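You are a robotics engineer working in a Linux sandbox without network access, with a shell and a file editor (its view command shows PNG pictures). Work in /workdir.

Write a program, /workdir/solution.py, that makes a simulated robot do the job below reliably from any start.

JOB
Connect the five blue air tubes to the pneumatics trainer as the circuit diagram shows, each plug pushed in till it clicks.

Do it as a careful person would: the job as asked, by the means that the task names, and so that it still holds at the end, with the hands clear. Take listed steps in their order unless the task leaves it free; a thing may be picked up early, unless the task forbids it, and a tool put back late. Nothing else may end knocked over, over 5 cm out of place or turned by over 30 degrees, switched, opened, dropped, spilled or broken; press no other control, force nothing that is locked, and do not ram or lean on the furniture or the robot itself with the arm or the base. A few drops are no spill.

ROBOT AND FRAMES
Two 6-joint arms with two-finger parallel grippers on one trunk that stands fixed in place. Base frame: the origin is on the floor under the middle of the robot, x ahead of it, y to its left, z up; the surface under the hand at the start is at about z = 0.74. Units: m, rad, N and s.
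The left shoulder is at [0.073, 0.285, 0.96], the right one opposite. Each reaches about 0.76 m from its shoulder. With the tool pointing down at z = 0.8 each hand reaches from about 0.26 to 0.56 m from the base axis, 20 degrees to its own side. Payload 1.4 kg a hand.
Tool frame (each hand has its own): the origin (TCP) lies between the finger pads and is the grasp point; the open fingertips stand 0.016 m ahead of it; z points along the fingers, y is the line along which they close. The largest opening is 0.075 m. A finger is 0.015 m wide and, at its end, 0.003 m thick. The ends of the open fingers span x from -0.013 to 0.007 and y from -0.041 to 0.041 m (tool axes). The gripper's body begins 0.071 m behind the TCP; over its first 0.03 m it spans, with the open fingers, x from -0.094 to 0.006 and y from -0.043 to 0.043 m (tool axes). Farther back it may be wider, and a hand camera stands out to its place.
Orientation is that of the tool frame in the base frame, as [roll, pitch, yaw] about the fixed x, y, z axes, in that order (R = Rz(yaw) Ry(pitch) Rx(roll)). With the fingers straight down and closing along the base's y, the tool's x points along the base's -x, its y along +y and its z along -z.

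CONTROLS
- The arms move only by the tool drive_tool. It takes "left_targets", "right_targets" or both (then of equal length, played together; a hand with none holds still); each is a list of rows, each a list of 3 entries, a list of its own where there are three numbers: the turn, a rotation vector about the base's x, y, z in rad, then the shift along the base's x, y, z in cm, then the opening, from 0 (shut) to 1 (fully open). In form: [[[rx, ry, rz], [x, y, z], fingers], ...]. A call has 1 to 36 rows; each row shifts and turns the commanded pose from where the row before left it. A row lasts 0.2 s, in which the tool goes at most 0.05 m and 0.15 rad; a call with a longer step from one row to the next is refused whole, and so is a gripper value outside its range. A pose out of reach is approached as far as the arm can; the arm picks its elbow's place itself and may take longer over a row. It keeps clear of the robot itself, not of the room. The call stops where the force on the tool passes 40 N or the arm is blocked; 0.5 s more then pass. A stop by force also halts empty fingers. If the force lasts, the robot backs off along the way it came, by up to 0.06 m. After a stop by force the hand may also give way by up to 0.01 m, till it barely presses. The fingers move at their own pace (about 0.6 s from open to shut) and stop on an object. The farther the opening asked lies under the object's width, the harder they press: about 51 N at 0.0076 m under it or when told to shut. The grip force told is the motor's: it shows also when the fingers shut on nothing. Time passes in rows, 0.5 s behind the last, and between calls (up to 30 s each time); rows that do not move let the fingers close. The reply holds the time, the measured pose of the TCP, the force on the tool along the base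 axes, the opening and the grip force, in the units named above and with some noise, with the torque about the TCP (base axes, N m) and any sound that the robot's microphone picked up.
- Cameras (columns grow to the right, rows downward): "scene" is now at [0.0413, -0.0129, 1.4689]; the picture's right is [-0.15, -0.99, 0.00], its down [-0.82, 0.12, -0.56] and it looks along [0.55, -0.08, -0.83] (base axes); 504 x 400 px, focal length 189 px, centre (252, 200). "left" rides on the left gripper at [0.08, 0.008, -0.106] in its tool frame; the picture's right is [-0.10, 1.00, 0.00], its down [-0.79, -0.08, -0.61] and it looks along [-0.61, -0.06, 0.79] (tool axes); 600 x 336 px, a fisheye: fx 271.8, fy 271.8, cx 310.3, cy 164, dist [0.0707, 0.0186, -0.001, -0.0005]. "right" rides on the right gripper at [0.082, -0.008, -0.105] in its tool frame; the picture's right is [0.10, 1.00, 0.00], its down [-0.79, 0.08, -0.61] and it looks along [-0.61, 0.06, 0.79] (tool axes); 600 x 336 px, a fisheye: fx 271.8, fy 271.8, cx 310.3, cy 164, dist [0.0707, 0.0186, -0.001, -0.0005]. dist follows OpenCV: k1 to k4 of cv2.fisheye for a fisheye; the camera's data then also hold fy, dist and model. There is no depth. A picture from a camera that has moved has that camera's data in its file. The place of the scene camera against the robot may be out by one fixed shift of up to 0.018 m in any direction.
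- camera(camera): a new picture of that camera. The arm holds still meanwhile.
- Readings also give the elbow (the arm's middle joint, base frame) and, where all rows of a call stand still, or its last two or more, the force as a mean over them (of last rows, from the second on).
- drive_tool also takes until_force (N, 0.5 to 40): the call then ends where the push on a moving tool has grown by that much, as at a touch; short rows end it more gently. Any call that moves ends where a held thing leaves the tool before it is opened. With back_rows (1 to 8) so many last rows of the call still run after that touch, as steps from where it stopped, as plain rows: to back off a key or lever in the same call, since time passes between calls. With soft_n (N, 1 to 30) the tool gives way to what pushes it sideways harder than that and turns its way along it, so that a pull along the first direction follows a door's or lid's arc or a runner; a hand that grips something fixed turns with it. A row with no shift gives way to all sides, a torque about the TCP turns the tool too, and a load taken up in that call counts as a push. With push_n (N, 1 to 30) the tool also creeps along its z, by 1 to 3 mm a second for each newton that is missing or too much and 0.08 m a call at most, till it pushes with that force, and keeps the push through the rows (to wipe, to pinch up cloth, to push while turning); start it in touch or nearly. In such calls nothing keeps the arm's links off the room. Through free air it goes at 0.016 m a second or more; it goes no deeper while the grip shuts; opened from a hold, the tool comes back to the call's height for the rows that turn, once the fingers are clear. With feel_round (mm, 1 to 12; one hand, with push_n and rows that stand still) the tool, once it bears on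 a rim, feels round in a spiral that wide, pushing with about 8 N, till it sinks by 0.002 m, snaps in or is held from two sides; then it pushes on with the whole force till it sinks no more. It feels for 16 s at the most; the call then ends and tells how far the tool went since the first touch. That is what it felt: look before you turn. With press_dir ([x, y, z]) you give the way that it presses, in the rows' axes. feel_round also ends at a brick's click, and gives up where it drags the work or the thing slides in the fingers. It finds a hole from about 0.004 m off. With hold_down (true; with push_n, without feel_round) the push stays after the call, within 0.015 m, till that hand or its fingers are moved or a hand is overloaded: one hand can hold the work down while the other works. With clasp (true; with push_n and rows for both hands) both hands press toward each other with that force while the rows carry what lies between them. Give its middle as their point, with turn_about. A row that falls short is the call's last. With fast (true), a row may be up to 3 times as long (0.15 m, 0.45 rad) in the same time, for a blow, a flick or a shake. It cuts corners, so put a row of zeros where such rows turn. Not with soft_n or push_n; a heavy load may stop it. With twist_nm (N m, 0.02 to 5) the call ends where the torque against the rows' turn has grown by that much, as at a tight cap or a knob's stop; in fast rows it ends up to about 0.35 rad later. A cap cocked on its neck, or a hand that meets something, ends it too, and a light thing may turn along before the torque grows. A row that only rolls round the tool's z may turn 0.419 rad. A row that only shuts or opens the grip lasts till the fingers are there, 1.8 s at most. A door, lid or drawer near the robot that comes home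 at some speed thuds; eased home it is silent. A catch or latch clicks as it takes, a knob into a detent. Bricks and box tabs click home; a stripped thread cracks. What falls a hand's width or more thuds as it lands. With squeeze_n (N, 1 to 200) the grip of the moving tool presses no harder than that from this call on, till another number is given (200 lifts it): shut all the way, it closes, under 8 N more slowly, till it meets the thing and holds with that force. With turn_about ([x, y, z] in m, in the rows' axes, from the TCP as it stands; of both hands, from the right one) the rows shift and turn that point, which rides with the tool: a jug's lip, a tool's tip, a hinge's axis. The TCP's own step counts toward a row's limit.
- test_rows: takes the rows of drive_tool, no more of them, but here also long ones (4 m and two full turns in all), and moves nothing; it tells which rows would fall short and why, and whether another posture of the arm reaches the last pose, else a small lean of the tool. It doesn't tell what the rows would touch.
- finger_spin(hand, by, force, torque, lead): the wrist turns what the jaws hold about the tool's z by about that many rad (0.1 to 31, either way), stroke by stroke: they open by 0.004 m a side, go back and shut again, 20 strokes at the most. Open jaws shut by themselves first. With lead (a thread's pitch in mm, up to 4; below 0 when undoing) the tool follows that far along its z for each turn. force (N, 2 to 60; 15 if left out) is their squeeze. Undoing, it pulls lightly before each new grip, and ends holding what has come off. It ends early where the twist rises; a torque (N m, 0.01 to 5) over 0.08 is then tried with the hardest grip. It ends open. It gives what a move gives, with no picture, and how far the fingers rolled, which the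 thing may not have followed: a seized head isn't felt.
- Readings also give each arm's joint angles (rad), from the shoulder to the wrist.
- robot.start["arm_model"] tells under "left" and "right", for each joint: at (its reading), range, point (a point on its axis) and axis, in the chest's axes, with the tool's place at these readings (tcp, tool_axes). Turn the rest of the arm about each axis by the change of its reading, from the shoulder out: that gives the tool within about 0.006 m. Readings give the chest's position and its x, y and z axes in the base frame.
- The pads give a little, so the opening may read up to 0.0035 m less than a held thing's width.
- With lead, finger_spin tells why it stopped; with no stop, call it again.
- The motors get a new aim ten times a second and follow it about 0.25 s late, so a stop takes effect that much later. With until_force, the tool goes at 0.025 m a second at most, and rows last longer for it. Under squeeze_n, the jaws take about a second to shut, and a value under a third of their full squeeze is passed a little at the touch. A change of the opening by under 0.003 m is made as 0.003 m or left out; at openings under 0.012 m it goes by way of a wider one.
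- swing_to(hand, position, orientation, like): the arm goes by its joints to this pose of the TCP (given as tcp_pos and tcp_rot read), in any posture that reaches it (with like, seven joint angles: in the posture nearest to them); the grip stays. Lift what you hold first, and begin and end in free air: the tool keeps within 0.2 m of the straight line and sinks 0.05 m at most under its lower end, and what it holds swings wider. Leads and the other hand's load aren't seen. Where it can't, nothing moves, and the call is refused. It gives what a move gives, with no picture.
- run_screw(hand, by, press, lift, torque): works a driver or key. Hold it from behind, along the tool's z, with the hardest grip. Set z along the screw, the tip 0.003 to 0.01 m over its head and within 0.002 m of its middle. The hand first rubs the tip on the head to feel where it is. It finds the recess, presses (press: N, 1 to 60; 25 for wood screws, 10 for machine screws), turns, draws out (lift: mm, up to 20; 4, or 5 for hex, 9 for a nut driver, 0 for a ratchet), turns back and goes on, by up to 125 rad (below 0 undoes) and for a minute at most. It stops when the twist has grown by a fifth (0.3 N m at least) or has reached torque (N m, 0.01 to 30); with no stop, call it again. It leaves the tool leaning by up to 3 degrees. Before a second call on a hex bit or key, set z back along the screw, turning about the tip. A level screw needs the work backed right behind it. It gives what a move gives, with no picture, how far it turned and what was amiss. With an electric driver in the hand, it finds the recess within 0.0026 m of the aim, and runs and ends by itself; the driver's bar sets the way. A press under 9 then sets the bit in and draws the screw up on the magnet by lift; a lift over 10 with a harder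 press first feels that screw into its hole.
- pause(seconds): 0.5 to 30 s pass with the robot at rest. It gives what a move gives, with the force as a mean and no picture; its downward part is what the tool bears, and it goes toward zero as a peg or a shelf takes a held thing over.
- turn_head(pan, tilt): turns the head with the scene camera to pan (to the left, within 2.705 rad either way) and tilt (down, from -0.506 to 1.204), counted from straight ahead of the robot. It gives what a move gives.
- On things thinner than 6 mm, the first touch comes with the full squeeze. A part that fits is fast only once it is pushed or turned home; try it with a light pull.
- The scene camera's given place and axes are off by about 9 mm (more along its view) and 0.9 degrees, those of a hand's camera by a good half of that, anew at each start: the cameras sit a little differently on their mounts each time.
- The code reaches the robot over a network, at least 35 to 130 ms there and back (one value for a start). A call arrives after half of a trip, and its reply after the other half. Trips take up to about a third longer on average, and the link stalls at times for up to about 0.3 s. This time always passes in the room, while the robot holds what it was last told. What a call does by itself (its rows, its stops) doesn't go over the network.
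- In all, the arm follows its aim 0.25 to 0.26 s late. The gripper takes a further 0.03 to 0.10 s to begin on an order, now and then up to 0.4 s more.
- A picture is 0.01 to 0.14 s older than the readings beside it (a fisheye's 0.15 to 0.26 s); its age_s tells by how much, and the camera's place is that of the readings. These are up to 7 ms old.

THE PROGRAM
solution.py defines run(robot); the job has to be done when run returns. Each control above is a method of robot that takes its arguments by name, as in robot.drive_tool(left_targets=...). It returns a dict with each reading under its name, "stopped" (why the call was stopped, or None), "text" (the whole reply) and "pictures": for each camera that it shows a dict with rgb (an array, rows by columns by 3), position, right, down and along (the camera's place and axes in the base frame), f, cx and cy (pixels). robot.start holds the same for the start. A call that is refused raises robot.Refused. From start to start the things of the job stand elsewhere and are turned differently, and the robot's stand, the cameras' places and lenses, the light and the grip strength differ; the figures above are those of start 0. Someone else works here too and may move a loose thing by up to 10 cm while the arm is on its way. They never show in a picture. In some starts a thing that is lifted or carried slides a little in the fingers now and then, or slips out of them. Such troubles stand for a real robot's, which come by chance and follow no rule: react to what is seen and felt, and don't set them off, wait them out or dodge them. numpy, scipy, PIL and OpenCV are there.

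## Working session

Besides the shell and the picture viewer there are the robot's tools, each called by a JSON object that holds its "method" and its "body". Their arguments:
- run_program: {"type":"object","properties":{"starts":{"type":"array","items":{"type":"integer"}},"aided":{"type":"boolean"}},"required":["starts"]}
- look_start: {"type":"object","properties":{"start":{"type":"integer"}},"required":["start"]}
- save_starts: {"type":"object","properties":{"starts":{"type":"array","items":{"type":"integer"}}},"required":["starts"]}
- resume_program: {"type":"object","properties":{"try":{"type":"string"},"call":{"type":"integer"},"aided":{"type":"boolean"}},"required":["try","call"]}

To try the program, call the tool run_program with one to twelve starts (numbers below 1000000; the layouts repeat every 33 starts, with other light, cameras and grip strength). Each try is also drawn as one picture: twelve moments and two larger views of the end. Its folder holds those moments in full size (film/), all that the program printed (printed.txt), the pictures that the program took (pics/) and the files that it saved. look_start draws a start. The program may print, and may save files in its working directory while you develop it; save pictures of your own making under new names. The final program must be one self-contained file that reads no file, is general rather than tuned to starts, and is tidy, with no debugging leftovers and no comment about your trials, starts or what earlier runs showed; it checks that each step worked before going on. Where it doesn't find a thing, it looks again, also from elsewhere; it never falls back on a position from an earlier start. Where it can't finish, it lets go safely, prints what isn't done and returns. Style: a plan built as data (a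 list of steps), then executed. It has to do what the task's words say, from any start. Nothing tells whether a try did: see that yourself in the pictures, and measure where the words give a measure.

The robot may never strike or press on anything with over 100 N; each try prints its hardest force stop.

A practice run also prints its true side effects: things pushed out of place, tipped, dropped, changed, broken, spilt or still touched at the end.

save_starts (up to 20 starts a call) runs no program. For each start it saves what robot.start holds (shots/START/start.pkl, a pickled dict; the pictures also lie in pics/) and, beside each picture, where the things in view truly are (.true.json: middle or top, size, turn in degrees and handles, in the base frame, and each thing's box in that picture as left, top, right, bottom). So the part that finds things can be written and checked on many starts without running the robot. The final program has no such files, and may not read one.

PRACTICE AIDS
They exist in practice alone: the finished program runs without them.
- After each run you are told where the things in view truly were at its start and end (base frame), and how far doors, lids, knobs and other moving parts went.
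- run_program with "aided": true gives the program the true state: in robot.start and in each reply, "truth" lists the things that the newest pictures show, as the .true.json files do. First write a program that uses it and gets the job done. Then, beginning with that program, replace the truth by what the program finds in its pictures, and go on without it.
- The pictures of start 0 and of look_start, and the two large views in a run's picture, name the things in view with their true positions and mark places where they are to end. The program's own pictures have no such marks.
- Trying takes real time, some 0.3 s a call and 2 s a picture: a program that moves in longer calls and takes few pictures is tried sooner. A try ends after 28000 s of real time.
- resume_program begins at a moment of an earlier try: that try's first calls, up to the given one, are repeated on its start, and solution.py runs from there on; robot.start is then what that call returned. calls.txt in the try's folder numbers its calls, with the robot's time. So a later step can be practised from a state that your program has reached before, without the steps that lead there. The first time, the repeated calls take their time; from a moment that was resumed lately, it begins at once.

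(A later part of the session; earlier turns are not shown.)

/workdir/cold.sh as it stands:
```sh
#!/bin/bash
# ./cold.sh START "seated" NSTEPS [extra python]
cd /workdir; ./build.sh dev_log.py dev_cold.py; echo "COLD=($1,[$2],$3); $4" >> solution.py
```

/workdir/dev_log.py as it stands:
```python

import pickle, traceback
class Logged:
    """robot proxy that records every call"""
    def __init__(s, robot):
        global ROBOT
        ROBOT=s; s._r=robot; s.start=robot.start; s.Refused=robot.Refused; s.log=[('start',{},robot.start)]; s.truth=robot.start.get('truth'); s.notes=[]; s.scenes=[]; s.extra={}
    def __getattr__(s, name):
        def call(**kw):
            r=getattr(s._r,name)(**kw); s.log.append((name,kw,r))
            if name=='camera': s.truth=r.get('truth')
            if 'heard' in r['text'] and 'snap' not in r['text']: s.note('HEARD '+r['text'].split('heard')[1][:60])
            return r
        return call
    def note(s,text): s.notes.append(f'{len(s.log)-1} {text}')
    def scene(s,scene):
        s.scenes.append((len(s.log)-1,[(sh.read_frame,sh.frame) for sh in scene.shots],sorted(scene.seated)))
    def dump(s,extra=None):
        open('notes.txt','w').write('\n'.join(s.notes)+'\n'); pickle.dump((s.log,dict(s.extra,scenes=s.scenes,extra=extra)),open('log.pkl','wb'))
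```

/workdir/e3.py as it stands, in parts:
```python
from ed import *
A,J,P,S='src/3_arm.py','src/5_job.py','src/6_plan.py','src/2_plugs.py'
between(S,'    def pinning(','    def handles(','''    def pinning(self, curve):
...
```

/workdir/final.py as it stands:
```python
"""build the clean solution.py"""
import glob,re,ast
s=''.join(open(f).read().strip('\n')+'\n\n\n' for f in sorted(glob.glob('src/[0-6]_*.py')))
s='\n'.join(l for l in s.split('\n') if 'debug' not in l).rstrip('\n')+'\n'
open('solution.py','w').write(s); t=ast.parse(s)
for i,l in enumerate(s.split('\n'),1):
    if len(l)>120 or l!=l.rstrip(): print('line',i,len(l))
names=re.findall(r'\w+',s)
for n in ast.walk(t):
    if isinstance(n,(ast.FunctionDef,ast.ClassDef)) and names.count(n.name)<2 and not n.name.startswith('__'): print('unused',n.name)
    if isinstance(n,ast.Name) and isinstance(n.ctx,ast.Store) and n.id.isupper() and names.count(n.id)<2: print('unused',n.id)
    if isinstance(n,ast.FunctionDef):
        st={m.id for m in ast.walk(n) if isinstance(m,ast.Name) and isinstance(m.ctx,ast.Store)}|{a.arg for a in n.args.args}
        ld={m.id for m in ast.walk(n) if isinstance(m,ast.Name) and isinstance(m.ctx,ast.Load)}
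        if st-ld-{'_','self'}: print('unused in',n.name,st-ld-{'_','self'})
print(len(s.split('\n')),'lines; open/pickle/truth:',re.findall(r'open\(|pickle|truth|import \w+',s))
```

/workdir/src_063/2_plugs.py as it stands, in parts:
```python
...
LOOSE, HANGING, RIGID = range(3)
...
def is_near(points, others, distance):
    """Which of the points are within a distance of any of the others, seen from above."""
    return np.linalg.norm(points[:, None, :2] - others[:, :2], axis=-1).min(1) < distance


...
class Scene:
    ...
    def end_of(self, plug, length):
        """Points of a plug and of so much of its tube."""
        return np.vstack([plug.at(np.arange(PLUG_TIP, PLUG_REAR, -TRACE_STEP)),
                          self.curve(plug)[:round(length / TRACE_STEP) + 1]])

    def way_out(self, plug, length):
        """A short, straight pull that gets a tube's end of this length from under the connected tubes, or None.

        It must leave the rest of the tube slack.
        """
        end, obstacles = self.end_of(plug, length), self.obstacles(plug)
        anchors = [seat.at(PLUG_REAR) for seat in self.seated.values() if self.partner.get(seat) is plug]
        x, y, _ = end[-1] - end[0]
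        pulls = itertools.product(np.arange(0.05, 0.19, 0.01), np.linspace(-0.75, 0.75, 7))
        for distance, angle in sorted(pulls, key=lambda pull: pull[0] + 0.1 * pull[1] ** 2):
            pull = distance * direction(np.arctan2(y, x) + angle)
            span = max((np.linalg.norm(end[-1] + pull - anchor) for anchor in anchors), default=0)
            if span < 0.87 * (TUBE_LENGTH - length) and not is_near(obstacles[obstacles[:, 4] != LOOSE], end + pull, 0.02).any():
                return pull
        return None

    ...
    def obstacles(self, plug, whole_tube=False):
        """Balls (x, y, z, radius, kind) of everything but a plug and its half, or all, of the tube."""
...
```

```bash
cd /workdir && kill 30170; python3 - <<'E'
p='src/2_plugs.py'
s=open(p).read()
s=s.replace("""        end, obstacles = self.end_of(plug, length), self.obstacles(plug)
        anchors""","""        end, obstacles = self.end_of(plug, length), self.obstacles(plug)
        fixed = obstacles[obstacles[:, 4] != LOOSE]
        anchors""")
s=s.replace("not is_near(obstacles[obstacles[:, 4] != LOOSE], end + pull, 0.02).any():","not is_near(fixed, end + pull, 0.02).any():")
open(p,'w').write(s)
E
python3 final.py; sed -n 225,576p src/5_job.py; cat src/6_plan.py
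```

```text
unused run
2026 lines; open/pickle/truth: ['import itertools', 'import dataclass', 'import cv2', 'import numpy']
                      for x in (-0.05, -0.09, -0.13) for aside in np.linspace(-0.12, 0.12, 9)}
            yield Wish(plug, first, cost, places, doubt=8.0 * hangs, hoist=hangs)

    def other_end_wishes(self, scene, first, second):
        """The free end of the tube that is in the first port."""
        plug = scene.partner.get(scene.seated[first])
        certainty = scene.certainty(scene.seated[first])
        debug("certainty", certainty)
        debug_partner(scene, scene.seated[first], plug)
        if plug:
            places = {self.landing(first, second, spread, narrowed): 10 * narrowed
                      for spread in np.linspace(0, 1.2, 9) for narrowed in (0.0, 0.025, 0.05)}
            yield Wish(plug, second, 0.0, places, doubt=0.6 * max(8 - certainty, 0))

    def direct_grasps(self, scene, wish, caution=0):
        """Grasps that take the plug to its port; `caution` weighs what lies over its tube."""
        obstacles = scene.obstacles(wish.plug)
        cost = wish.cost + wish.doubt + caution * scene.pinning(scene.curve(wish.plug))
        for arm in self.arms:
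            grasp = best_grasp(arm, wish.plug, obstacles, scene.table, self.tilts_at(arm, wish.port))
            if grasp:
                grasp.port = wish.port
                grasp.cost += cost + 0.2 * (arm is not self.busy)
                yield grasp

    def dragging_grasps(self, scene, wish, caution, tried):
        """Grasps on the plug or its tube that drag the plug to a better place.

        The tube gives, so the hand goes a little farther; each drag that was in vain makes the next one longer.
        """
        plug, obstacles = wish.plug, scene.obstacles(wish.plug)
        in_vain = min(3, sum(np.linalg.norm(other.dragged.centre - plug.centre) < 0.025
                             for other in tried if other.dragged))
        places = []
        for place, extra in wish.places.items():
            if np.linalg.norm(place.centre - plug.centre) > 0.022 + 0.015 * in_vain:
                reached = any(self.tilts_at(arm, wish.port) and arm.room(Grasp(arm, place).hand) > 0.05
                              for arm in self.arms)
                distance = abs(place.centre[1] - self.port_frame(wish.port)[1, 3])
                cost = (crowding(place, obstacles, scene.table) + (2 * distance if reached else 2 + 10 * distance)
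                        + caution * scene.pinning(place.at(np.arange(PLUG_REAR, -0.17, -TRACE_STEP))))
                places.append((cost + extra, place))
        handles = [plug] + [handle for handle, _, _ in scene.handles(plug, 0.024, 0.174)]
        for handle, arm in itertools.product(handles, self.arms):
            grasp = best_grasp(arm, handle, obstacles, scene.table, DRAG_TILTS, [-0.01 * (handle is plug)])
            if grasp is None:
                continue
            goals = []
            for cost, place in places:
                turn = turn_about(plug.centre, wrapped(place.yaw - plug.yaw) * Z_AXIS)
                move = (place.centre - plug.centre) * [1, 1, 0]
                goal = shifted(turn @ grasp.hand, move + 0.006 * (1 + in_vain) * unit(move) + 0.004 * Z_AXIS)
                if to_trainer(goal, 0.0, scene.table) > 0:
                    goals.append((cost + drag_cost(grasp.hand, goal, obstacles), goal))
            for cost, goal in sorted(goals, key=lambda entry: entry[0])[:5]:
                top = shifted(goal @ pose(turn=rotation(-0.8 * Y_AXIS)), [0, 0.1 * arm.sign, 0.38])
                way = [top, shifted(goal, 0.015 * Z_AXIS)] if wish.hoist else [goal]
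                if min(map(arm.room, way)) > 0.02:
                    grasp.way, grasp.dragged = [shifted(grasp.hand, 0.006 * Z_AXIS)] + way, plug
                    grasp.cost += wish.cost + cost + 14 * np.linalg.norm(handle.centre - plug.centre)
                    yield grasp
                    break

    def freeing_grasps(self, scene, wish):
        """Grasps behind the tubes that pass over a plug's own: they draw its end out, lift it and lay it on top."""
        plug, obstacles = wish.plug, scene.obstacles(wish.plug)
        crossings = scene.crossings(scene.curve(plug))
        if not len(crossings):
            return
        buried = crossings[:, 0].max() * TRACE_STEP
        costs = {place: crowding(place, obstacles, scene.table) + 10 * np.linalg.norm(place.centre - plug.centre)
                 for place in [plug, *wish.places]}
        place = min(costs, key=costs.get)
        move = shifted(turn_about(plug.centre, wrapped(place.yaw - plug.yaw) * Z_AXIS),
                       (place.centre - plug.centre) * [1, 1, 0])
        for (handle, length, _), arm in itertools.product(scene.handles(plug, buried + 0.018, buried + 0.1), self.arms):
            grasp = best_grasp(arm, handle, obstacles, scene.table, DRAG_TILTS, [0.0])
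            draw = scene.way_out(plug, length) if grasp else None
            if draw is None:
                continue
            laid = apply(move, scene.end_of(plug, length))
            rise = max(obstacles[is_near(obstacles, laid, 0.012), 2].max(initial=0) + 0.01 - handle.centre[2], 0.004)
            start, goal = shifted(grasp.hand, 0.01 * Z_AXIS), shifted(move @ grasp.hand, rise * Z_AXIS)
            drawn = shifted(start, draw)
            way = [start, drawn, shifted(drawn, (rise + 0.05) * Z_AXIS), shifted(goal, 0.05 * Z_AXIS), goal]
            if min(map(arm.room, way)) > 0.02 and min(to_trainer(hand, 0.0, scene.table) for hand in way) > 0:
                grasp.way = way
                grasp.cost += (wish.cost + wish.doubt + 0.5 * costs[place] + 8 * length - FREEING_WORTH
                               + 0.5 * drag_cost(start, drawn, obstacles))
                yield grasp

    def fetching_grasps(self, scene, first, second):
        """Grasps far out on the first port's tube that lift its unseen end and lay it before the ports."""
        plug, side = scene.seated[first], np.sign(PORT_Y[second] - PORT_Y[first])
        obstacles = scene.obstacles(plug)
        for (handle, length, heading), arm in itertools.product(scene.handles(plug, 0.15, 0.28), self.arms):
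            grasp = best_grasp(arm, handle, obstacles, scene.table, DRAG_TILTS, [0.0])
            place = apply(scene.table, [-0.13, PORT_Y[first] + side * (length - 0.13), PLUG_RADIUS + 0.012])
            top = place + [0.02, 0, 0.08]
            cost = 25 * abs(length - 0.25) + crowding(Plug(place, side * np.pi / 2, 0.0), obstacles, scene.table)
            for limit in (1.6, 1.2, 0.8) if grasp else ():
                angle = np.clip(wrapped(side * 0.8 - heading), -limit, limit)
                turned = turn_about(handle.centre, angle * Z_AXIS) @ grasp.hand
                way = [shifted(grasp.hand, 0.02 * Z_AXIS), shifted(turned, top - handle.centre),
                       shifted(turned, place - handle.centre)]
                if min(map(arm.room, way)) > 0.02:
                    grasp.way = way
                    grasp.cost += cost - limit
                    yield grasp
                    break

    def choose(self, scene, pair, tried, may_fetch):
        """The best next grasp for a pair of ports; those like the ones already tried cost more."""
        def cost(grasp):
            alike = [other for other in tried if (other.port is None) == (grasp.port is None)]
            near = sum(np.linalg.norm(other.plug.centre - grasp.plug.centre) < 0.012 for other in alike)
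            return grasp.cost + 1.5 * near + (grasp.port is None) * (DRAG_COST + 0.7 * len(alike))

        started = pair[0] in self.seated
        wishes = list(self.other_end_wishes(scene, *pair) if started else self.new_tube_wishes(scene, pair))
        caution = 1 + 6 * sum(grasp.port is not None for grasp in tried)
        grasps = [grasp for wish in wishes for grasp in self.direct_grasps(scene, wish, caution)]
        for wish in sorted(wishes, key=lambda wish: wish.cost)[:3]:
            if wish.cost + DRAG_COST < min(map(cost, grasps), default=np.inf):
                grasps += self.dragging_grasps(scene, wish, caution, tried)
            if tried:
                grasps += self.freeing_grasps(scene, wish)
        if started and may_fetch and not grasps:
            grasps += self.fetching_grasps(scene, *pair)
        debug("options", [(g.arm.side[0], g.port, round(float(g.plug.centre[1]), 3), round(float(cost(g)), 1)) for g in sorted(grasps, key=cost)[:5]])
        best = sorted(grasps, key=cost)[:8]
        return next(itertools.chain(filter(self.clears_body, best), best), None)

    def clears_body(self, grasp):
        """Whether the robot finds the grasp's whole way in reach, once the other arm is parked."""
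        way = [grasp.arm.true, *grasp.way_in, grasp.hand, *(grasp.way or ())]
        ways = {arm: way if arm is grasp.arm else [arm.parked] * len(way) for arm in self.arms}
        reply = self.robot.test_rows(**{f"{arm.side}_targets": arm.rows([arm.to_read(target) for target in targets])
                                        for arm, targets in ways.items()})
        if "fall short" in reply["text"]: debug("SHORT", grasp.arm.side, grasp.port, reply["text"][:150])
        return "fall short" not in reply["text"]

    # ------------------------------------------------------------ handling

    def reach_for(self, grasp, scene):
        """Bring the open fingers round the grasp's plug or tube; a plug is measured anew on the way."""
        arm, shots = grasp.arm, scene.shots
        arm.opening = grasp.gap / FULL_OPENING
        if arm is not self.busy:
            self.use(arm)
            x, y = apply(inverse(scene.table), grasp.plug.centre)[0], grasp.plug.centre[1]
            shots = [self.gaze(arm, 0.08 - x, y + aside * arm.sign, 0.15, 0.0) for aside in (0.08, -0.06)]
        arm.travel(*grasp.way_in)
        close_up = arm.look(self.landmarks())
        if grasp.plug in scene.loose:
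            plug = fit_plug(shots + [close_up], grasp.plug, scene.table[2, 3])
            still_there = plug_scores([close_up], np.r_[plug.centre, plug.yaw, plug.pitch][None], 2.5)[0]
            debug("refit", (plug.centre - grasp.plug.centre) * 1e3, plug.score, still_there, debug_error(plug.frame))
            if still_there[[DARK, BRASS]].max() < 0.2:
                raise Trouble("the plug is no longer where it was seen")
            grasp.plug = plug
        hand = grasp.hand
        arm.approach(hand @ pose(-0.012 * Z_AXIS), 0.012 * hand[:3, 2], grasp.gap / 2 - PLUG_RADIUS - 0.002)
        arm.glide(shifted(arm.to_read(hand), arm.aim_off), stride=0.005, rest=1)
        debug("at grasp", difference(hand, arm.true) * 1e3)
        if np.linalg.norm((arm.true - hand)[:3, 3]) > 0.01:
            raise Trouble("something is in the hand's way")

    def drag(self, grasp):
        """Move a tube along the grasp's way; if it is caught it is brought back."""
        arm, passed = grasp.arm, []
        arm.grip(0.003)
        debug("closed on tube", arm.gap)
        if arm.gap < 0.004:
            raise Trouble("the fingers did not close on the tube")
        try:
            for target in grasp.way:
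                passed.append(arm.command)
                arm.carry(target)
        except Trouble:
            if arm.gap > 0.002:
                arm.glide(*passed[::-1], stride=0.02)
            raise

    def close_on(self, grasp):
        """Grip the plug; returns its frame in the tool's."""
        grasp.arm.grip(0.0)
        debug("closed", grasp.arm.gap, difference(grasp.hand, grasp.arm.true) * 1e3)
        if not grasp.arm.holds_plug:
            raise Trouble("the fingers did not close on the plug")
        held = inverse(grasp.arm.true) @ grasp.plug.frame
        return pose(held[:3, 3] * [1, 0, 1], rotation(np.arctan2(-held[2, 0], held[0, 0]) * Y_AXIS))

    def hand_for(self, held, port, tip):
        """The tool's pose that puts the held plug's tip at a place in a port's frame."""
        return self.port_frame(port) @ pose(tip - PLUG_TIP * X_AXIS) @ inverse(held)

    def see_held(self, arm, held, weights):
        """The plug's frame in the tool's as a picture shows it; as before if a part of the plug is hidden."""
        shot = arm.look(self.landmarks(), holding=True)
        frame, scores = fit_held_plug(shot, arm.true @ held, weights)
        debug("held", arm.gap, debug_error(arm.true @ held), debug_error(frame), scores)
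        if not arm.holds_plug or scores.max() < 0.4:
            raise Trouble("the plug has slipped")
        return inverse(arm.true) @ frame if scores[np.nonzero(weights)].min() > 0.2 else held

    def over_table(self, port):
        """The hand's pose in which the held plug is seen against the table."""
        place = apply(self.port_frame(port), [-0.14, 0, CARRY_HEIGHT + 0.015 - PORT_HEIGHT])
        return hand_pose(place, 0.3, self.calibration.values[3])

    def present(self, arm, held, port):
        """See how the plug sits in the fingers, then bring it before the port."""
        for _ in range(3):
            arm.carry(self.over_table(port))
            arm.glide(rest=1)
            held = self.see_held(arm, held, [0.4, 0.25, 0.35])
            arm.carry(self.hand_for(held, port, [-0.035, 0, 0.012]))
            arm.travel(self.hand_for(held, port, [-0.012, 0, 0]), stride=0.015)
            again = self.see_held(arm, held, [0, 0.4, 0.6])
            if np.linalg.norm(apply(again, COLLAR * X_AXIS) - apply(held, COLLAR * X_AXIS)) < 0.002:
                break
        return held

    def push_home(self, arm, held, port, forces=FIRM_PUSHES):
        """Push firmly, and once more if the plug moved in without a click; tells whether it clicked."""
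        along, clicks, start = self.port_frame(port)[:3, 0], arm.clicks, arm.read
        for force in forces:
            ran = arm.press(shifted(arm.read, 0.003 * along), apply(held, PLUG_TIP * X_AXIS), along,
                            [5, force, force, force, 5])
            debug("pulse", force, (arm.read - start)[:3, 3] * 1e3, arm.clicks > clicks)
            if arm.clicks > clicks or not ran or (arm.read - start)[:3, 3] @ along < 0.001:
                break
        return arm.clicks > clicks

    def insert(self, arm, held, port):
        """Feel for the port's mouth and push; tells whether the plug clicked."""
        frame, tip, clicks = self.port_frame(port), apply(held, PLUG_TIP * X_AXIS), arm.clicks
        along = frame[:3, 0]

        def tip_place():
            return apply(inverse(frame) @ arm.true, tip)

        search = TipSearch(unit(tip_place() - (inverse(frame) @ arm.true @ arm.camera_in_tool)[:3, 3]))
        for _ in range(4):
            aim = search.best_aim()
            arm.approach(self.hand_for(held, port, aim - 0.002 * X_AXIS), 0.010 * along, 0.001, 3)
            if not arm.holds_plug:
                raise Trouble("the plug has slipped")
            arm.press(arm.to_read(self.hand_for(held, port, aim)), tip, along, [1.5, 3, 5, 5])
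            touch = tip_place()
            search.touched(touch)
            debug("probe", aim * 1e3, touch * 1e3, search.chance(touch))
            if search.chance(touch) > 0.35:
                self.push_home(arm, held, port)
                search.missed(touch)
            if arm.clicks == clicks:
                arm.glide(arm.read, shifted(arm.read, -(0.015 + max(tip_place()[0], 0)) * along), stride=0.02)
            if arm.clicks > clicks:
                return True
            arm.travel(self.hand_for(held, port, aim - 0.012 * X_AXIS))
        return False

    def deliver(self, grasp):
        """Take the plug to its port and push it home; if that fails it is laid back where it was."""
        arm, port, table = grasp.arm, grasp.port, self.calibration.table
        held = self.close_on(grasp)
        stands_in_port = np.linalg.norm(grasp.plug.centre - seat_of(self.calibration, port).centre) < 0.008
        if stands_in_port and self.push_home(arm, held, port):
            return
        x, _, height = apply(inverse(table), grasp.plug.centre)
        raised = shifted(arm.true, 0.015 * Z_AXIS if height < 0.035 else -0.025 * grasp.plug.axis)
        lifted = shifted(arm.true, [min(-0.05 - x, 0), 0, max(CARRY_HEIGHT - height, 0.02)])
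        try:
            arm.carry(raised, lifted)
            for _ in range(3):
                held = self.present(arm, held, port)
                if self.insert(arm, held, port):
                    return
            raise Trouble(f"the plug does not go into {PORT_NAMES[port]}")
        except Trouble:
            if arm.gap > 0.002:
                back = shifted(arm.read, min(-0.06 - apply(inverse(table), arm.true[:3, 3])[0], 0) * X_AXIS)
                arm.glide(back, arm.to_read(lifted), arm.to_read(shifted(raised, -0.01 * Z_AXIS)), stride=0.02)
            raise

    def let_go(self, arm, gap=0.024):
        arm.glide(arm.read, stride=0.02, rest=1)
        arm.grip(max(gap, arm.gap + 0.005))
        arm.glide(arm.read @ pose(-0.05 * Z_AXIS), stride=0.02)
        arm.rise()

    def plug_in(self, pair):
        """Bring one more plug into one of the pair's ports."""
        started = self.seated & set(pair)
        pair = sorted(pair, key=lambda port: port not in started)
        home = self.landing(*pair, 0.0).centre[1] if started else apply(self.trainer, PORTS[pair].mean(0))[1]
        elsewhere = itertools.cycle([home - 0.08, home + 0.08] + ([home] if started else [-0.3, 0.3, 0.0]))
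        y, tried, misses = home, [], 0
        for _ in range(ATTEMPTS):
            if max(arm.clock for arm in self.arms) > TIME_LIMIT:
                raise Trouble("it takes too long")
            scene = self.survey(y)
            if self.seated & set(pair) != started:
                return
            grasp = self.choose(scene, pair, tried, may_fetch=misses > 0)
            if grasp is None:
                debug("no grasp")
                y, misses = next(elsewhere), misses + 1
                continue
            debug("GRASP", pair, grasp.arm.side, grasp.port, apply(inverse(scene.table), grasp.plug.centre), grasp.plug.yaw, grasp.tilt, grasp.place, grasp.gap, grasp.cost, grasp.way and (len(grasp.way), difference(grasp.hand, grasp.way[-1]).round(2)))
            if abs(grasp.plug.centre[1] - y) > 0.25:
                y = grasp.plug.centre[1]
                continue
            tried.append(grasp)
            try:
                self.reach_for(grasp, scene)
                if grasp.port is None:
                    self.drag(grasp)
                else:
                    self.deliver(grasp)
                    self.seated.add(grasp.port)
                    return
            except Trouble as trouble:
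                debug("TROUBLE", trouble)
                print(f"While connecting {describe(pair)}: {trouble}")
            finally:
                self.let_go(grasp.arm, min(grasp.gap, 0.024))
        raise Trouble("no plug could be brought in")

    def connect(self, pair):
        for _ in range(5):
            if self.is_done(pair):
                return
            self.plug_in(pair)
        if not self.is_done(pair):
            raise Trouble("the plugs do not stay in")

    def secure(self, port):
        """Press a seated plug in once more, since a pull on its tube may have eased it out a little."""
        scene = self.survey(self.port_frame(port)[1, 3])
        if port not in self.seated:
            raise Trouble("it has come out")
        grasps = list(self.direct_grasps(scene, Wish(scene.seated[port], port, 0.0, {})))
        if not grasps:
            raise Trouble("no hand gets at it")
        grasp = min(grasps, key=lambda grasp: grasp.cost)
        try:
            self.reach_for(grasp, scene)
            self.push_home(grasp.arm, self.close_on(grasp), port, FIRM_PUSHES if self.lacks_a_click() else LIGHT_PUSHES)
        finally:
            self.let_go(grasp.arm, min(grasp.gap, 0.024))


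# ---------------------------------------------------------------- the plan

ROUNDS = 4


@dataclass
class Step:
    name: str
    action: callable
    arguments: tuple = ()


def preparing_steps(job, arms):
    return ([Step("find the trainer", job.locate_trainer)]
            + [Step(f"calibrate the {arm.side} camera", job.calibrate, (arm,)) for arm in arms]
            + [Step("read the diagram", job.read_circuit)])


def connecting_steps(job):
    """The missing tubes from left to right, a short one before a long one that spans it."""
    return [Step(f"connect {describe(pair)}", job.connect, (pair,)) for pair in sorted(job.missing(), key=max)]


def checking_steps(job):
    return ([Step(f"secure the plug in {PORT_NAMES[port]}", job.secure, (port,)) for port in sorted(job.seated)]
            + [Step("inspect the plugs", job.inspect)])


def leaving_steps(job):
    return [Step(f"clear the {arm.side} hand", arm.park) for arm in job.arms]


def execute(step, robot):
    """Carry out one step; tells whether it worked."""
    try:
        step.action(*step.arguments)
    except (Trouble, robot.Refused, ValueError) as reason:
        print(f"Could not {step.name}: {reason}")
        return False
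    return True


def run(robot):
    job = Job(robot)
    debug_job(job)
    prepared = any(all(execute(step, robot) for step in preparing_steps(job, arms))
                   for arms in (job.arms, job.arms[::-1]))
    for _ in range(ROUNDS):
        if prepared and job.missing():
            for plan in (connecting_steps, checking_steps):
                for step in plan(job):
                    execute(step, robot)
    for step in leaving_steps(job):
        execute(step, robot)
    if not prepared:
        print("Not done: no tube is connected.")
    elif job.missing():
        print("Not done:", ", ".join(map(describe, job.missing())))
    elif job.lacks_a_click():
        print("Not done: a plug was heard to let go and did not click again.")
    else:
        print("All five tubes are connected.")
```

{"method": "save_starts", "body": {"starts": [1545]}}

```text
shots/1545: start.pkl, pics/000_scene.true.json, pics/000_right.true.json, pics/000_left.true.json
```

```bash
cd /workdir && export OMP_NUM_THREADS=1 OPENBLAS_NUM_THREADS=1; ls runs | tail -5; cat mkcold.py dev_cold.py; python3 mkcold.py 063_start1545; ./cold.sh 1545 "0,1,3,4" 1 "ATTEMPTS=6"; tail -3 solution.py; sed -n 210,218p runs/063_start1545/calls.txt | cut -c1-150; grep -nE "GRASP|TROUBLE" runs/063_start1545/notes.txt | cut -c1-200
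```

```text
063_start1537
063_start1542
063_start1543
063_start1545
063_start1549
"""mkcold.py RUN PIC seated : job state for an unlogged run, from its pictures up to PIC -> cold_START.pkl"""
import sys,pickle,types,glob,io,numpy as np,lib
m=types.ModuleType('sol'); sys.modules['sol']=m
exec(compile(open('core.py').read(),'sol','exec'),m.__dict__); globals().update({k:v for k,v in vars(m).items() if not k.startswith('_')})
m.debug=lambda *a:None
def load(f):
    p=lib.loadpic(f)
    if 'dist' in p: p['dist']=np.array(p['dist'])
    return p
def feed(job,f,gap):
    arm=job.arms['right' in f]; p=load(f)
    arm.read=Camera(p).read_frame@inverse(arm.camera_in_tool); arm.angles=arm.chain.solve(arm.read)[0]; arm.gap=gap
    arm.robot=types.SimpleNamespace(camera=lambda camera:{'pictures':{camera:p}}); job.busy=arm
    return arm
def cold(run):
    start=pickle.load(open(f"shots/{run.split('start')[1]}/start.pkl",'rb'))
    job=Job(types.SimpleNamespace(start=start)); F=sorted(glob.glob(f'runs/{run}/pics/*.png'),key=lambda f:int(f.split('/')[-1].split('_')[0]))[3:]
    job.calibration=Calibration(find_trainer(Shot(load(F[0]))),{a.side:a.chain.usual for a in job.arms})
    for a in job.arms: a.calibration=job.calibration
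    back={}
    n1=next(k for k,f in enumerate(F) if 'right' in f); n2=next(k for k,f in enumerate(F) if k>n1 and 'left' in f)
    for k,f in enumerate(F[1:n2]):
        arm=feed(job,f,0.075); shot=job.study(arm); back[arm]=back.get(arm,[])+[shot]
        tips=find_fingertips(back[arm],arm.camera_in_tool)
        if tips is not None: job.calibration.add_fingertips(arm.side,shot,arm.camera_in_tool,tips)
        print(f[-13:],tips is not None and np.round(tips,1).tolist())
        if k in (n1-2,n2-2): job.calibration.realign(job.studies,job.landmarks())
    job.circuit=[(0,1),(2,6),(3,4),(5,8),(7,9)]; job.studies=[]
    return job,F[n2:]
def dump(job,name):
    job.robot='R'
    for a in job.arms: a.robot='R'
    class P(pickle.Pickler):
        def persistent_id(s,o):
            if isinstance(o,str) and o=='R': return 'robot'
            if isinstance(o,np.ndarray) and o.size>50000: return 'none'
    P(open(name,'wb')).dump((job,{}))
if __name__=='__main__':
    job,F=cold(sys.argv[1]); print(job.calibration.values[:8].round(4),[len(s.landmarks) for s in job.calibration.sightings],list(job.calibration.fingertips))
    dump(job,f"cold_{sys.argv[1].split('start')[1]}.pkl")

def run(robot):
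    global JOB
    robot=Logged(robot)
    class U(pickle.Unpickler):
        def persistent_load(s,k): return robot if k=='robot' else None
        def find_class(s,mod,name): return globals()[name] if mod=='sol' else super().find_class(mod,name)
    job,_=U(open(f'/workdir/cold_{COLD[0]}.pkl','rb')).load(); JOB=job; job.seated=set(COLD[1]); job.busy=None
    robot.log[0]=('start',{},pickle.load(open(f'/workdir/shots/{COLD[0]}/start.pkl','rb')))
    try:
        for a in job.arms:
            r=robot.pause(seconds=0.5); a._note(r); a.play=np.zeros(6); a.opening=min(a.gap/FULL_OPENING,1); a.command=hand_pose([0.27,0.42*a.sign,1.0],0.0)
            a._note(robot.swing_to(hand=a.side,position=[0.27,0.42*a.sign,1.0],orientation=[np.pi,0,np.pi],like=list(r[a.side+'_joint angles'])))
            debug('sync',difference(a.command,a.read)*1e3)
        for step in connecting_steps(job)[:COLD[2]]+leaving_steps(job): execute(step,robot)
        robot.camera(camera='scene')
    except Exception: debug(traceback.format_exc()); print(traceback.format_exc()[-400:])
    finally: print('calls',len(robot.log),job.seated); robot.dump(JOB.calibration.values)
/008_left.png False
/011_left.png [[222.5, 137.1], [378.6, 123.2]]
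/013_left.png [[222.5, 137.1], [378.6, 123.2]]
/016_left.png [[222.5, 136.9], [378.6, 123.1]]
/018_left.png [[222.5, 136.9], [378.6, 123.1]]
/021_left.png [[222.5, 136.9], [378.6, 123.1]]
/023_left.png [[222.5, 136.9], [378.6, 123.1]]
028_right.png False
031_right.png [[231.5, 113.9], [389.8, 127.6]]
033_right.png [[231.5, 113.9], [389.8, 127.6]]
035_right.png [[231.5, 113.9], [389.8, 127.6]]
038_right.png [[231.5, 113.9], [389.8, 127.6]]
040_right.png [[231.5, 113.9], [389.8, 127.6]]
043_right.png [[231.5, 113.9], [389.8, 127.6]]
[ 0.539   0.4037  0.7834 -0.0018  0.172  -0.3125  0.1111 -0.0336] [18, 11, 9, 12, 10, 9, 11, 7, 10, 7, 12, 11, 9, 11] ['left', 'right']
    except Exception: debug(traceback.format_exc()); print(traceback.format_exc()[-400:])
    finally: print('calls',len(robot.log),job.seated); robot.dump(JOB.calibration.values)
COLD=(1545,[0,1,3,4],1); ATTEMPTS=6
210 262.6 s drive_tool
211 263.6 s drive_tool
212 264.8 s drive_tool
213 266.0 s drive_tool
214 266.9 s drive_tool
215 268.9 s drive_tool
216 269.0 s camera
217 271.1 s drive_tool
218 271.2 s camera
8:46 GRASP [0, 1] left 1 [-0.067 -0.011  0.005] -0.0804 0.45 -0.01 0.03 0.2067 None
29:82 GRASP [1, 0] left 0 [-0.086  0.062  0.006] 0.6981 0.45 -0.01 0.03 0.0 None
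51:122 GRASP [3, 4] left 4 [-0.05  -0.261  0.004] -0.4 0.45 -0.01 0.03 0.3628 None
74:160 GRASP [4, 3] left 3 [-0.015 -0.173  0.005] -0.1679 0.6 -0.01 0.03 0.2256 None
94:196 GRASP [2, 6] left 6 [-0.128 -0.213  0.007] 0.2598 0.45 -0.01 0.03 3.4012 None
106:210 TROUBLE the tube is caught
108:223 GRASP [2, 6] left None [-0.216 -0.247  0.005] 0.3369 0.0 0.0 0.03 0.0887 (5, array([0.  , 0.  , 0.04, 0.  , 0.  , 0.  ]))
117:234 TROUBLE the tube is caught
119:247 GRASP [2, 6] left 6 [-0.195 -0.255  0.009] 0.3473 0.45 -0.01 0.03 0.7242 None
142:284 GRASP [6, 2] left None [-0.205 -0.267  0.005] -1.8003 0.0 -0.0 0.03 1.9312 (2, array([ 0.03, -0.  ,  0.  ,  0.  ,  0.  , -0.31]))
152:306 GRASP [6, 2] left 2 [-0.141 -0.199  0.008] 1.044 0.45 -0.01 0.03 0.5 None
177:346 GRASP [5, 8] right 8 [-0.104 -0.375  0.007] 0.0646 0.45 -0.01 0.03 0.6498 None
203:394 GRASP [8, 5] left None [-0.141 -0.352  0.005] -2.2503 0.0 -0.0 0.03 0.7851 (2, array([-0.04,  0.01,  0.  ,  0.  ,  0.  ,  0.31]))
213:421 GRASP [8, 5] left 5 [-0.16  -0.304  0.008] 1.1959 0.45 -0.01 0.03 0.0 None
236:461 GRASP [7, 9] right 7 [-0.045 -0.615  0.007] -0.2503 0.45 -0.01 0.03 0.6363 None
264:504 GRASP [7, 9] right 9 [-0.127 -0.561  0.007] -1.0114 0.45 -0.01 0.03 0.0 None
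```

{"method": "resume_program", "body": {"try": "063_start1545", "call": 214, "aided": true}}

```text
start 1545: the program ran to its end; ended at 479 s after 175 calls; force stops 0; side effects: none; picture: runs/065_start1545/film.png
truly, at the start (base frame, m): blue air tube middle [0.37, 0.444, 0.744]; tube plug middle [0.479, 0.478, 0.746], turned -94.0 degrees; tube plug middle [0.473, 0.394, 0.746], turned -94.0 degrees; blue air tube middle [0.299, 0.206, 0.744]; tube plug middle [0.392, 0.273, 0.746], turned -75.0 degrees; tube plug middle [0.413, 0.192, 0.746], turned -75.0 degrees; blue air tube middle [0.41, 0.225, 0.748]; tube plug middle [0.522, 0.222, 0.746], turned -113.0 degrees; tube plug middle [0.49, 0.145, 0.746], turned -113.0 degrees; blue air tube middle [0.328, 0.065, 0.744]; tube plug middle [0.431, 0.114, 0.746], turned -86.0 degrees; tube plug middle [0.437, 0.03, 0.746], turned -86.0 degrees; blue air tube middle [0.382, -0.226, 0.744]; tube plug middle [0.495, -0.211, 0.746], turned -104.0 degrees; tube plug middle [0.475, -0.293, 0.746], turned -104.0 degrees
truly, at the end (base frame, m): blue air tube middle [0.424, 0.364, 0.767]; tube plug middle [0.529, 0.405, 0.785], turned -91.0 degrees; tube plug middle [0.529, 0.325, 0.785], turned -90.0 degrees; blue air tube middle [0.307, 0.174, 0.746]; tube plug middle [0.398, 0.23, 0.746], turned -79.0 degrees; tube plug middle [0.416, 0.183, 0.747], turned -66.0 degrees; blue air tube middle [0.426, 0.193, 0.765]; tube plug middle [0.529, 0.234, 0.785], turned -89.0 degrees; tube plug middle [0.527, 0.161, 0.784], turned -87.0 degrees; blue air tube middle [0.436, 0.163, 0.775]; tube plug middle [0.529, 0.279, 0.785], turned -88.0 degrees; tube plug middle [0.529, 0.048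, 0.785], turned -92.0 degrees; blue air tube middle [0.382, -0.226, 0.744]; tube plug middle [0.475, -0.293, 0.746], turned -104.0 degrees; teal t-shirt middle [0.448, -0.691, 0.77], its own corners (two of the hem, then the upper outer ends) [[0.37, -0.67, 0.742], [0.437, -0.719, 0.744], [0.436, -0.776, 0.741], [0.393, -0.601, 0.741]], the middle of its top edge [0.546, -0.715, 0.749], 17% lying open
While connecting valve 2 to green IN: the tube is caught
calls 176 {0, 1, 2, 3, 4, 6}
```

```bash
cd /workdir && grep -nE "GRASP|TROUBLE" runs/065_start1545/notes.txt | cut -c1-200; python3 final.py; cp solution.py solution_066.py; rm -rf src_066; cp -r src src_066
```

```text
4:13 GRASP [2, 6] left 6 [-0.129 -0.212  0.006] 0.3718 0.45 -0.01 0.03 1.8981 None
16:27 TROUBLE the tube is caught
20:42 GRASP [2, 6] left None [-0.225 -0.259  0.005] 0.355 0.0 0.0 0.03 0.1131 (5, array([0.  , 0.  , 0.04, 0.  , 0.  , 0.  ]))
37:72 GRASP [2, 6] left 6 [-0.104 -0.376  0.007] 0.0519 0.45 -0.01 0.03 3.3456 None
62:115 GRASP [6, 2] left None [-0.176 -0.292  0.005] 0.5122 0.0 -0.0 0.03 2.5464 (2, array([ 0.02, -0.02,  0.  , -0.  ,  0.  , -0.25]))
71:136 GRASP [6, 2] left 2 [-0.027 -0.272  0.006] 0.171 0.45 -0.01 0.019 0.22 None
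unused run
2026 lines; open/pickle/truth: ['import itertools', 'import dataclass', 'import cv2', 'import numpy']
```

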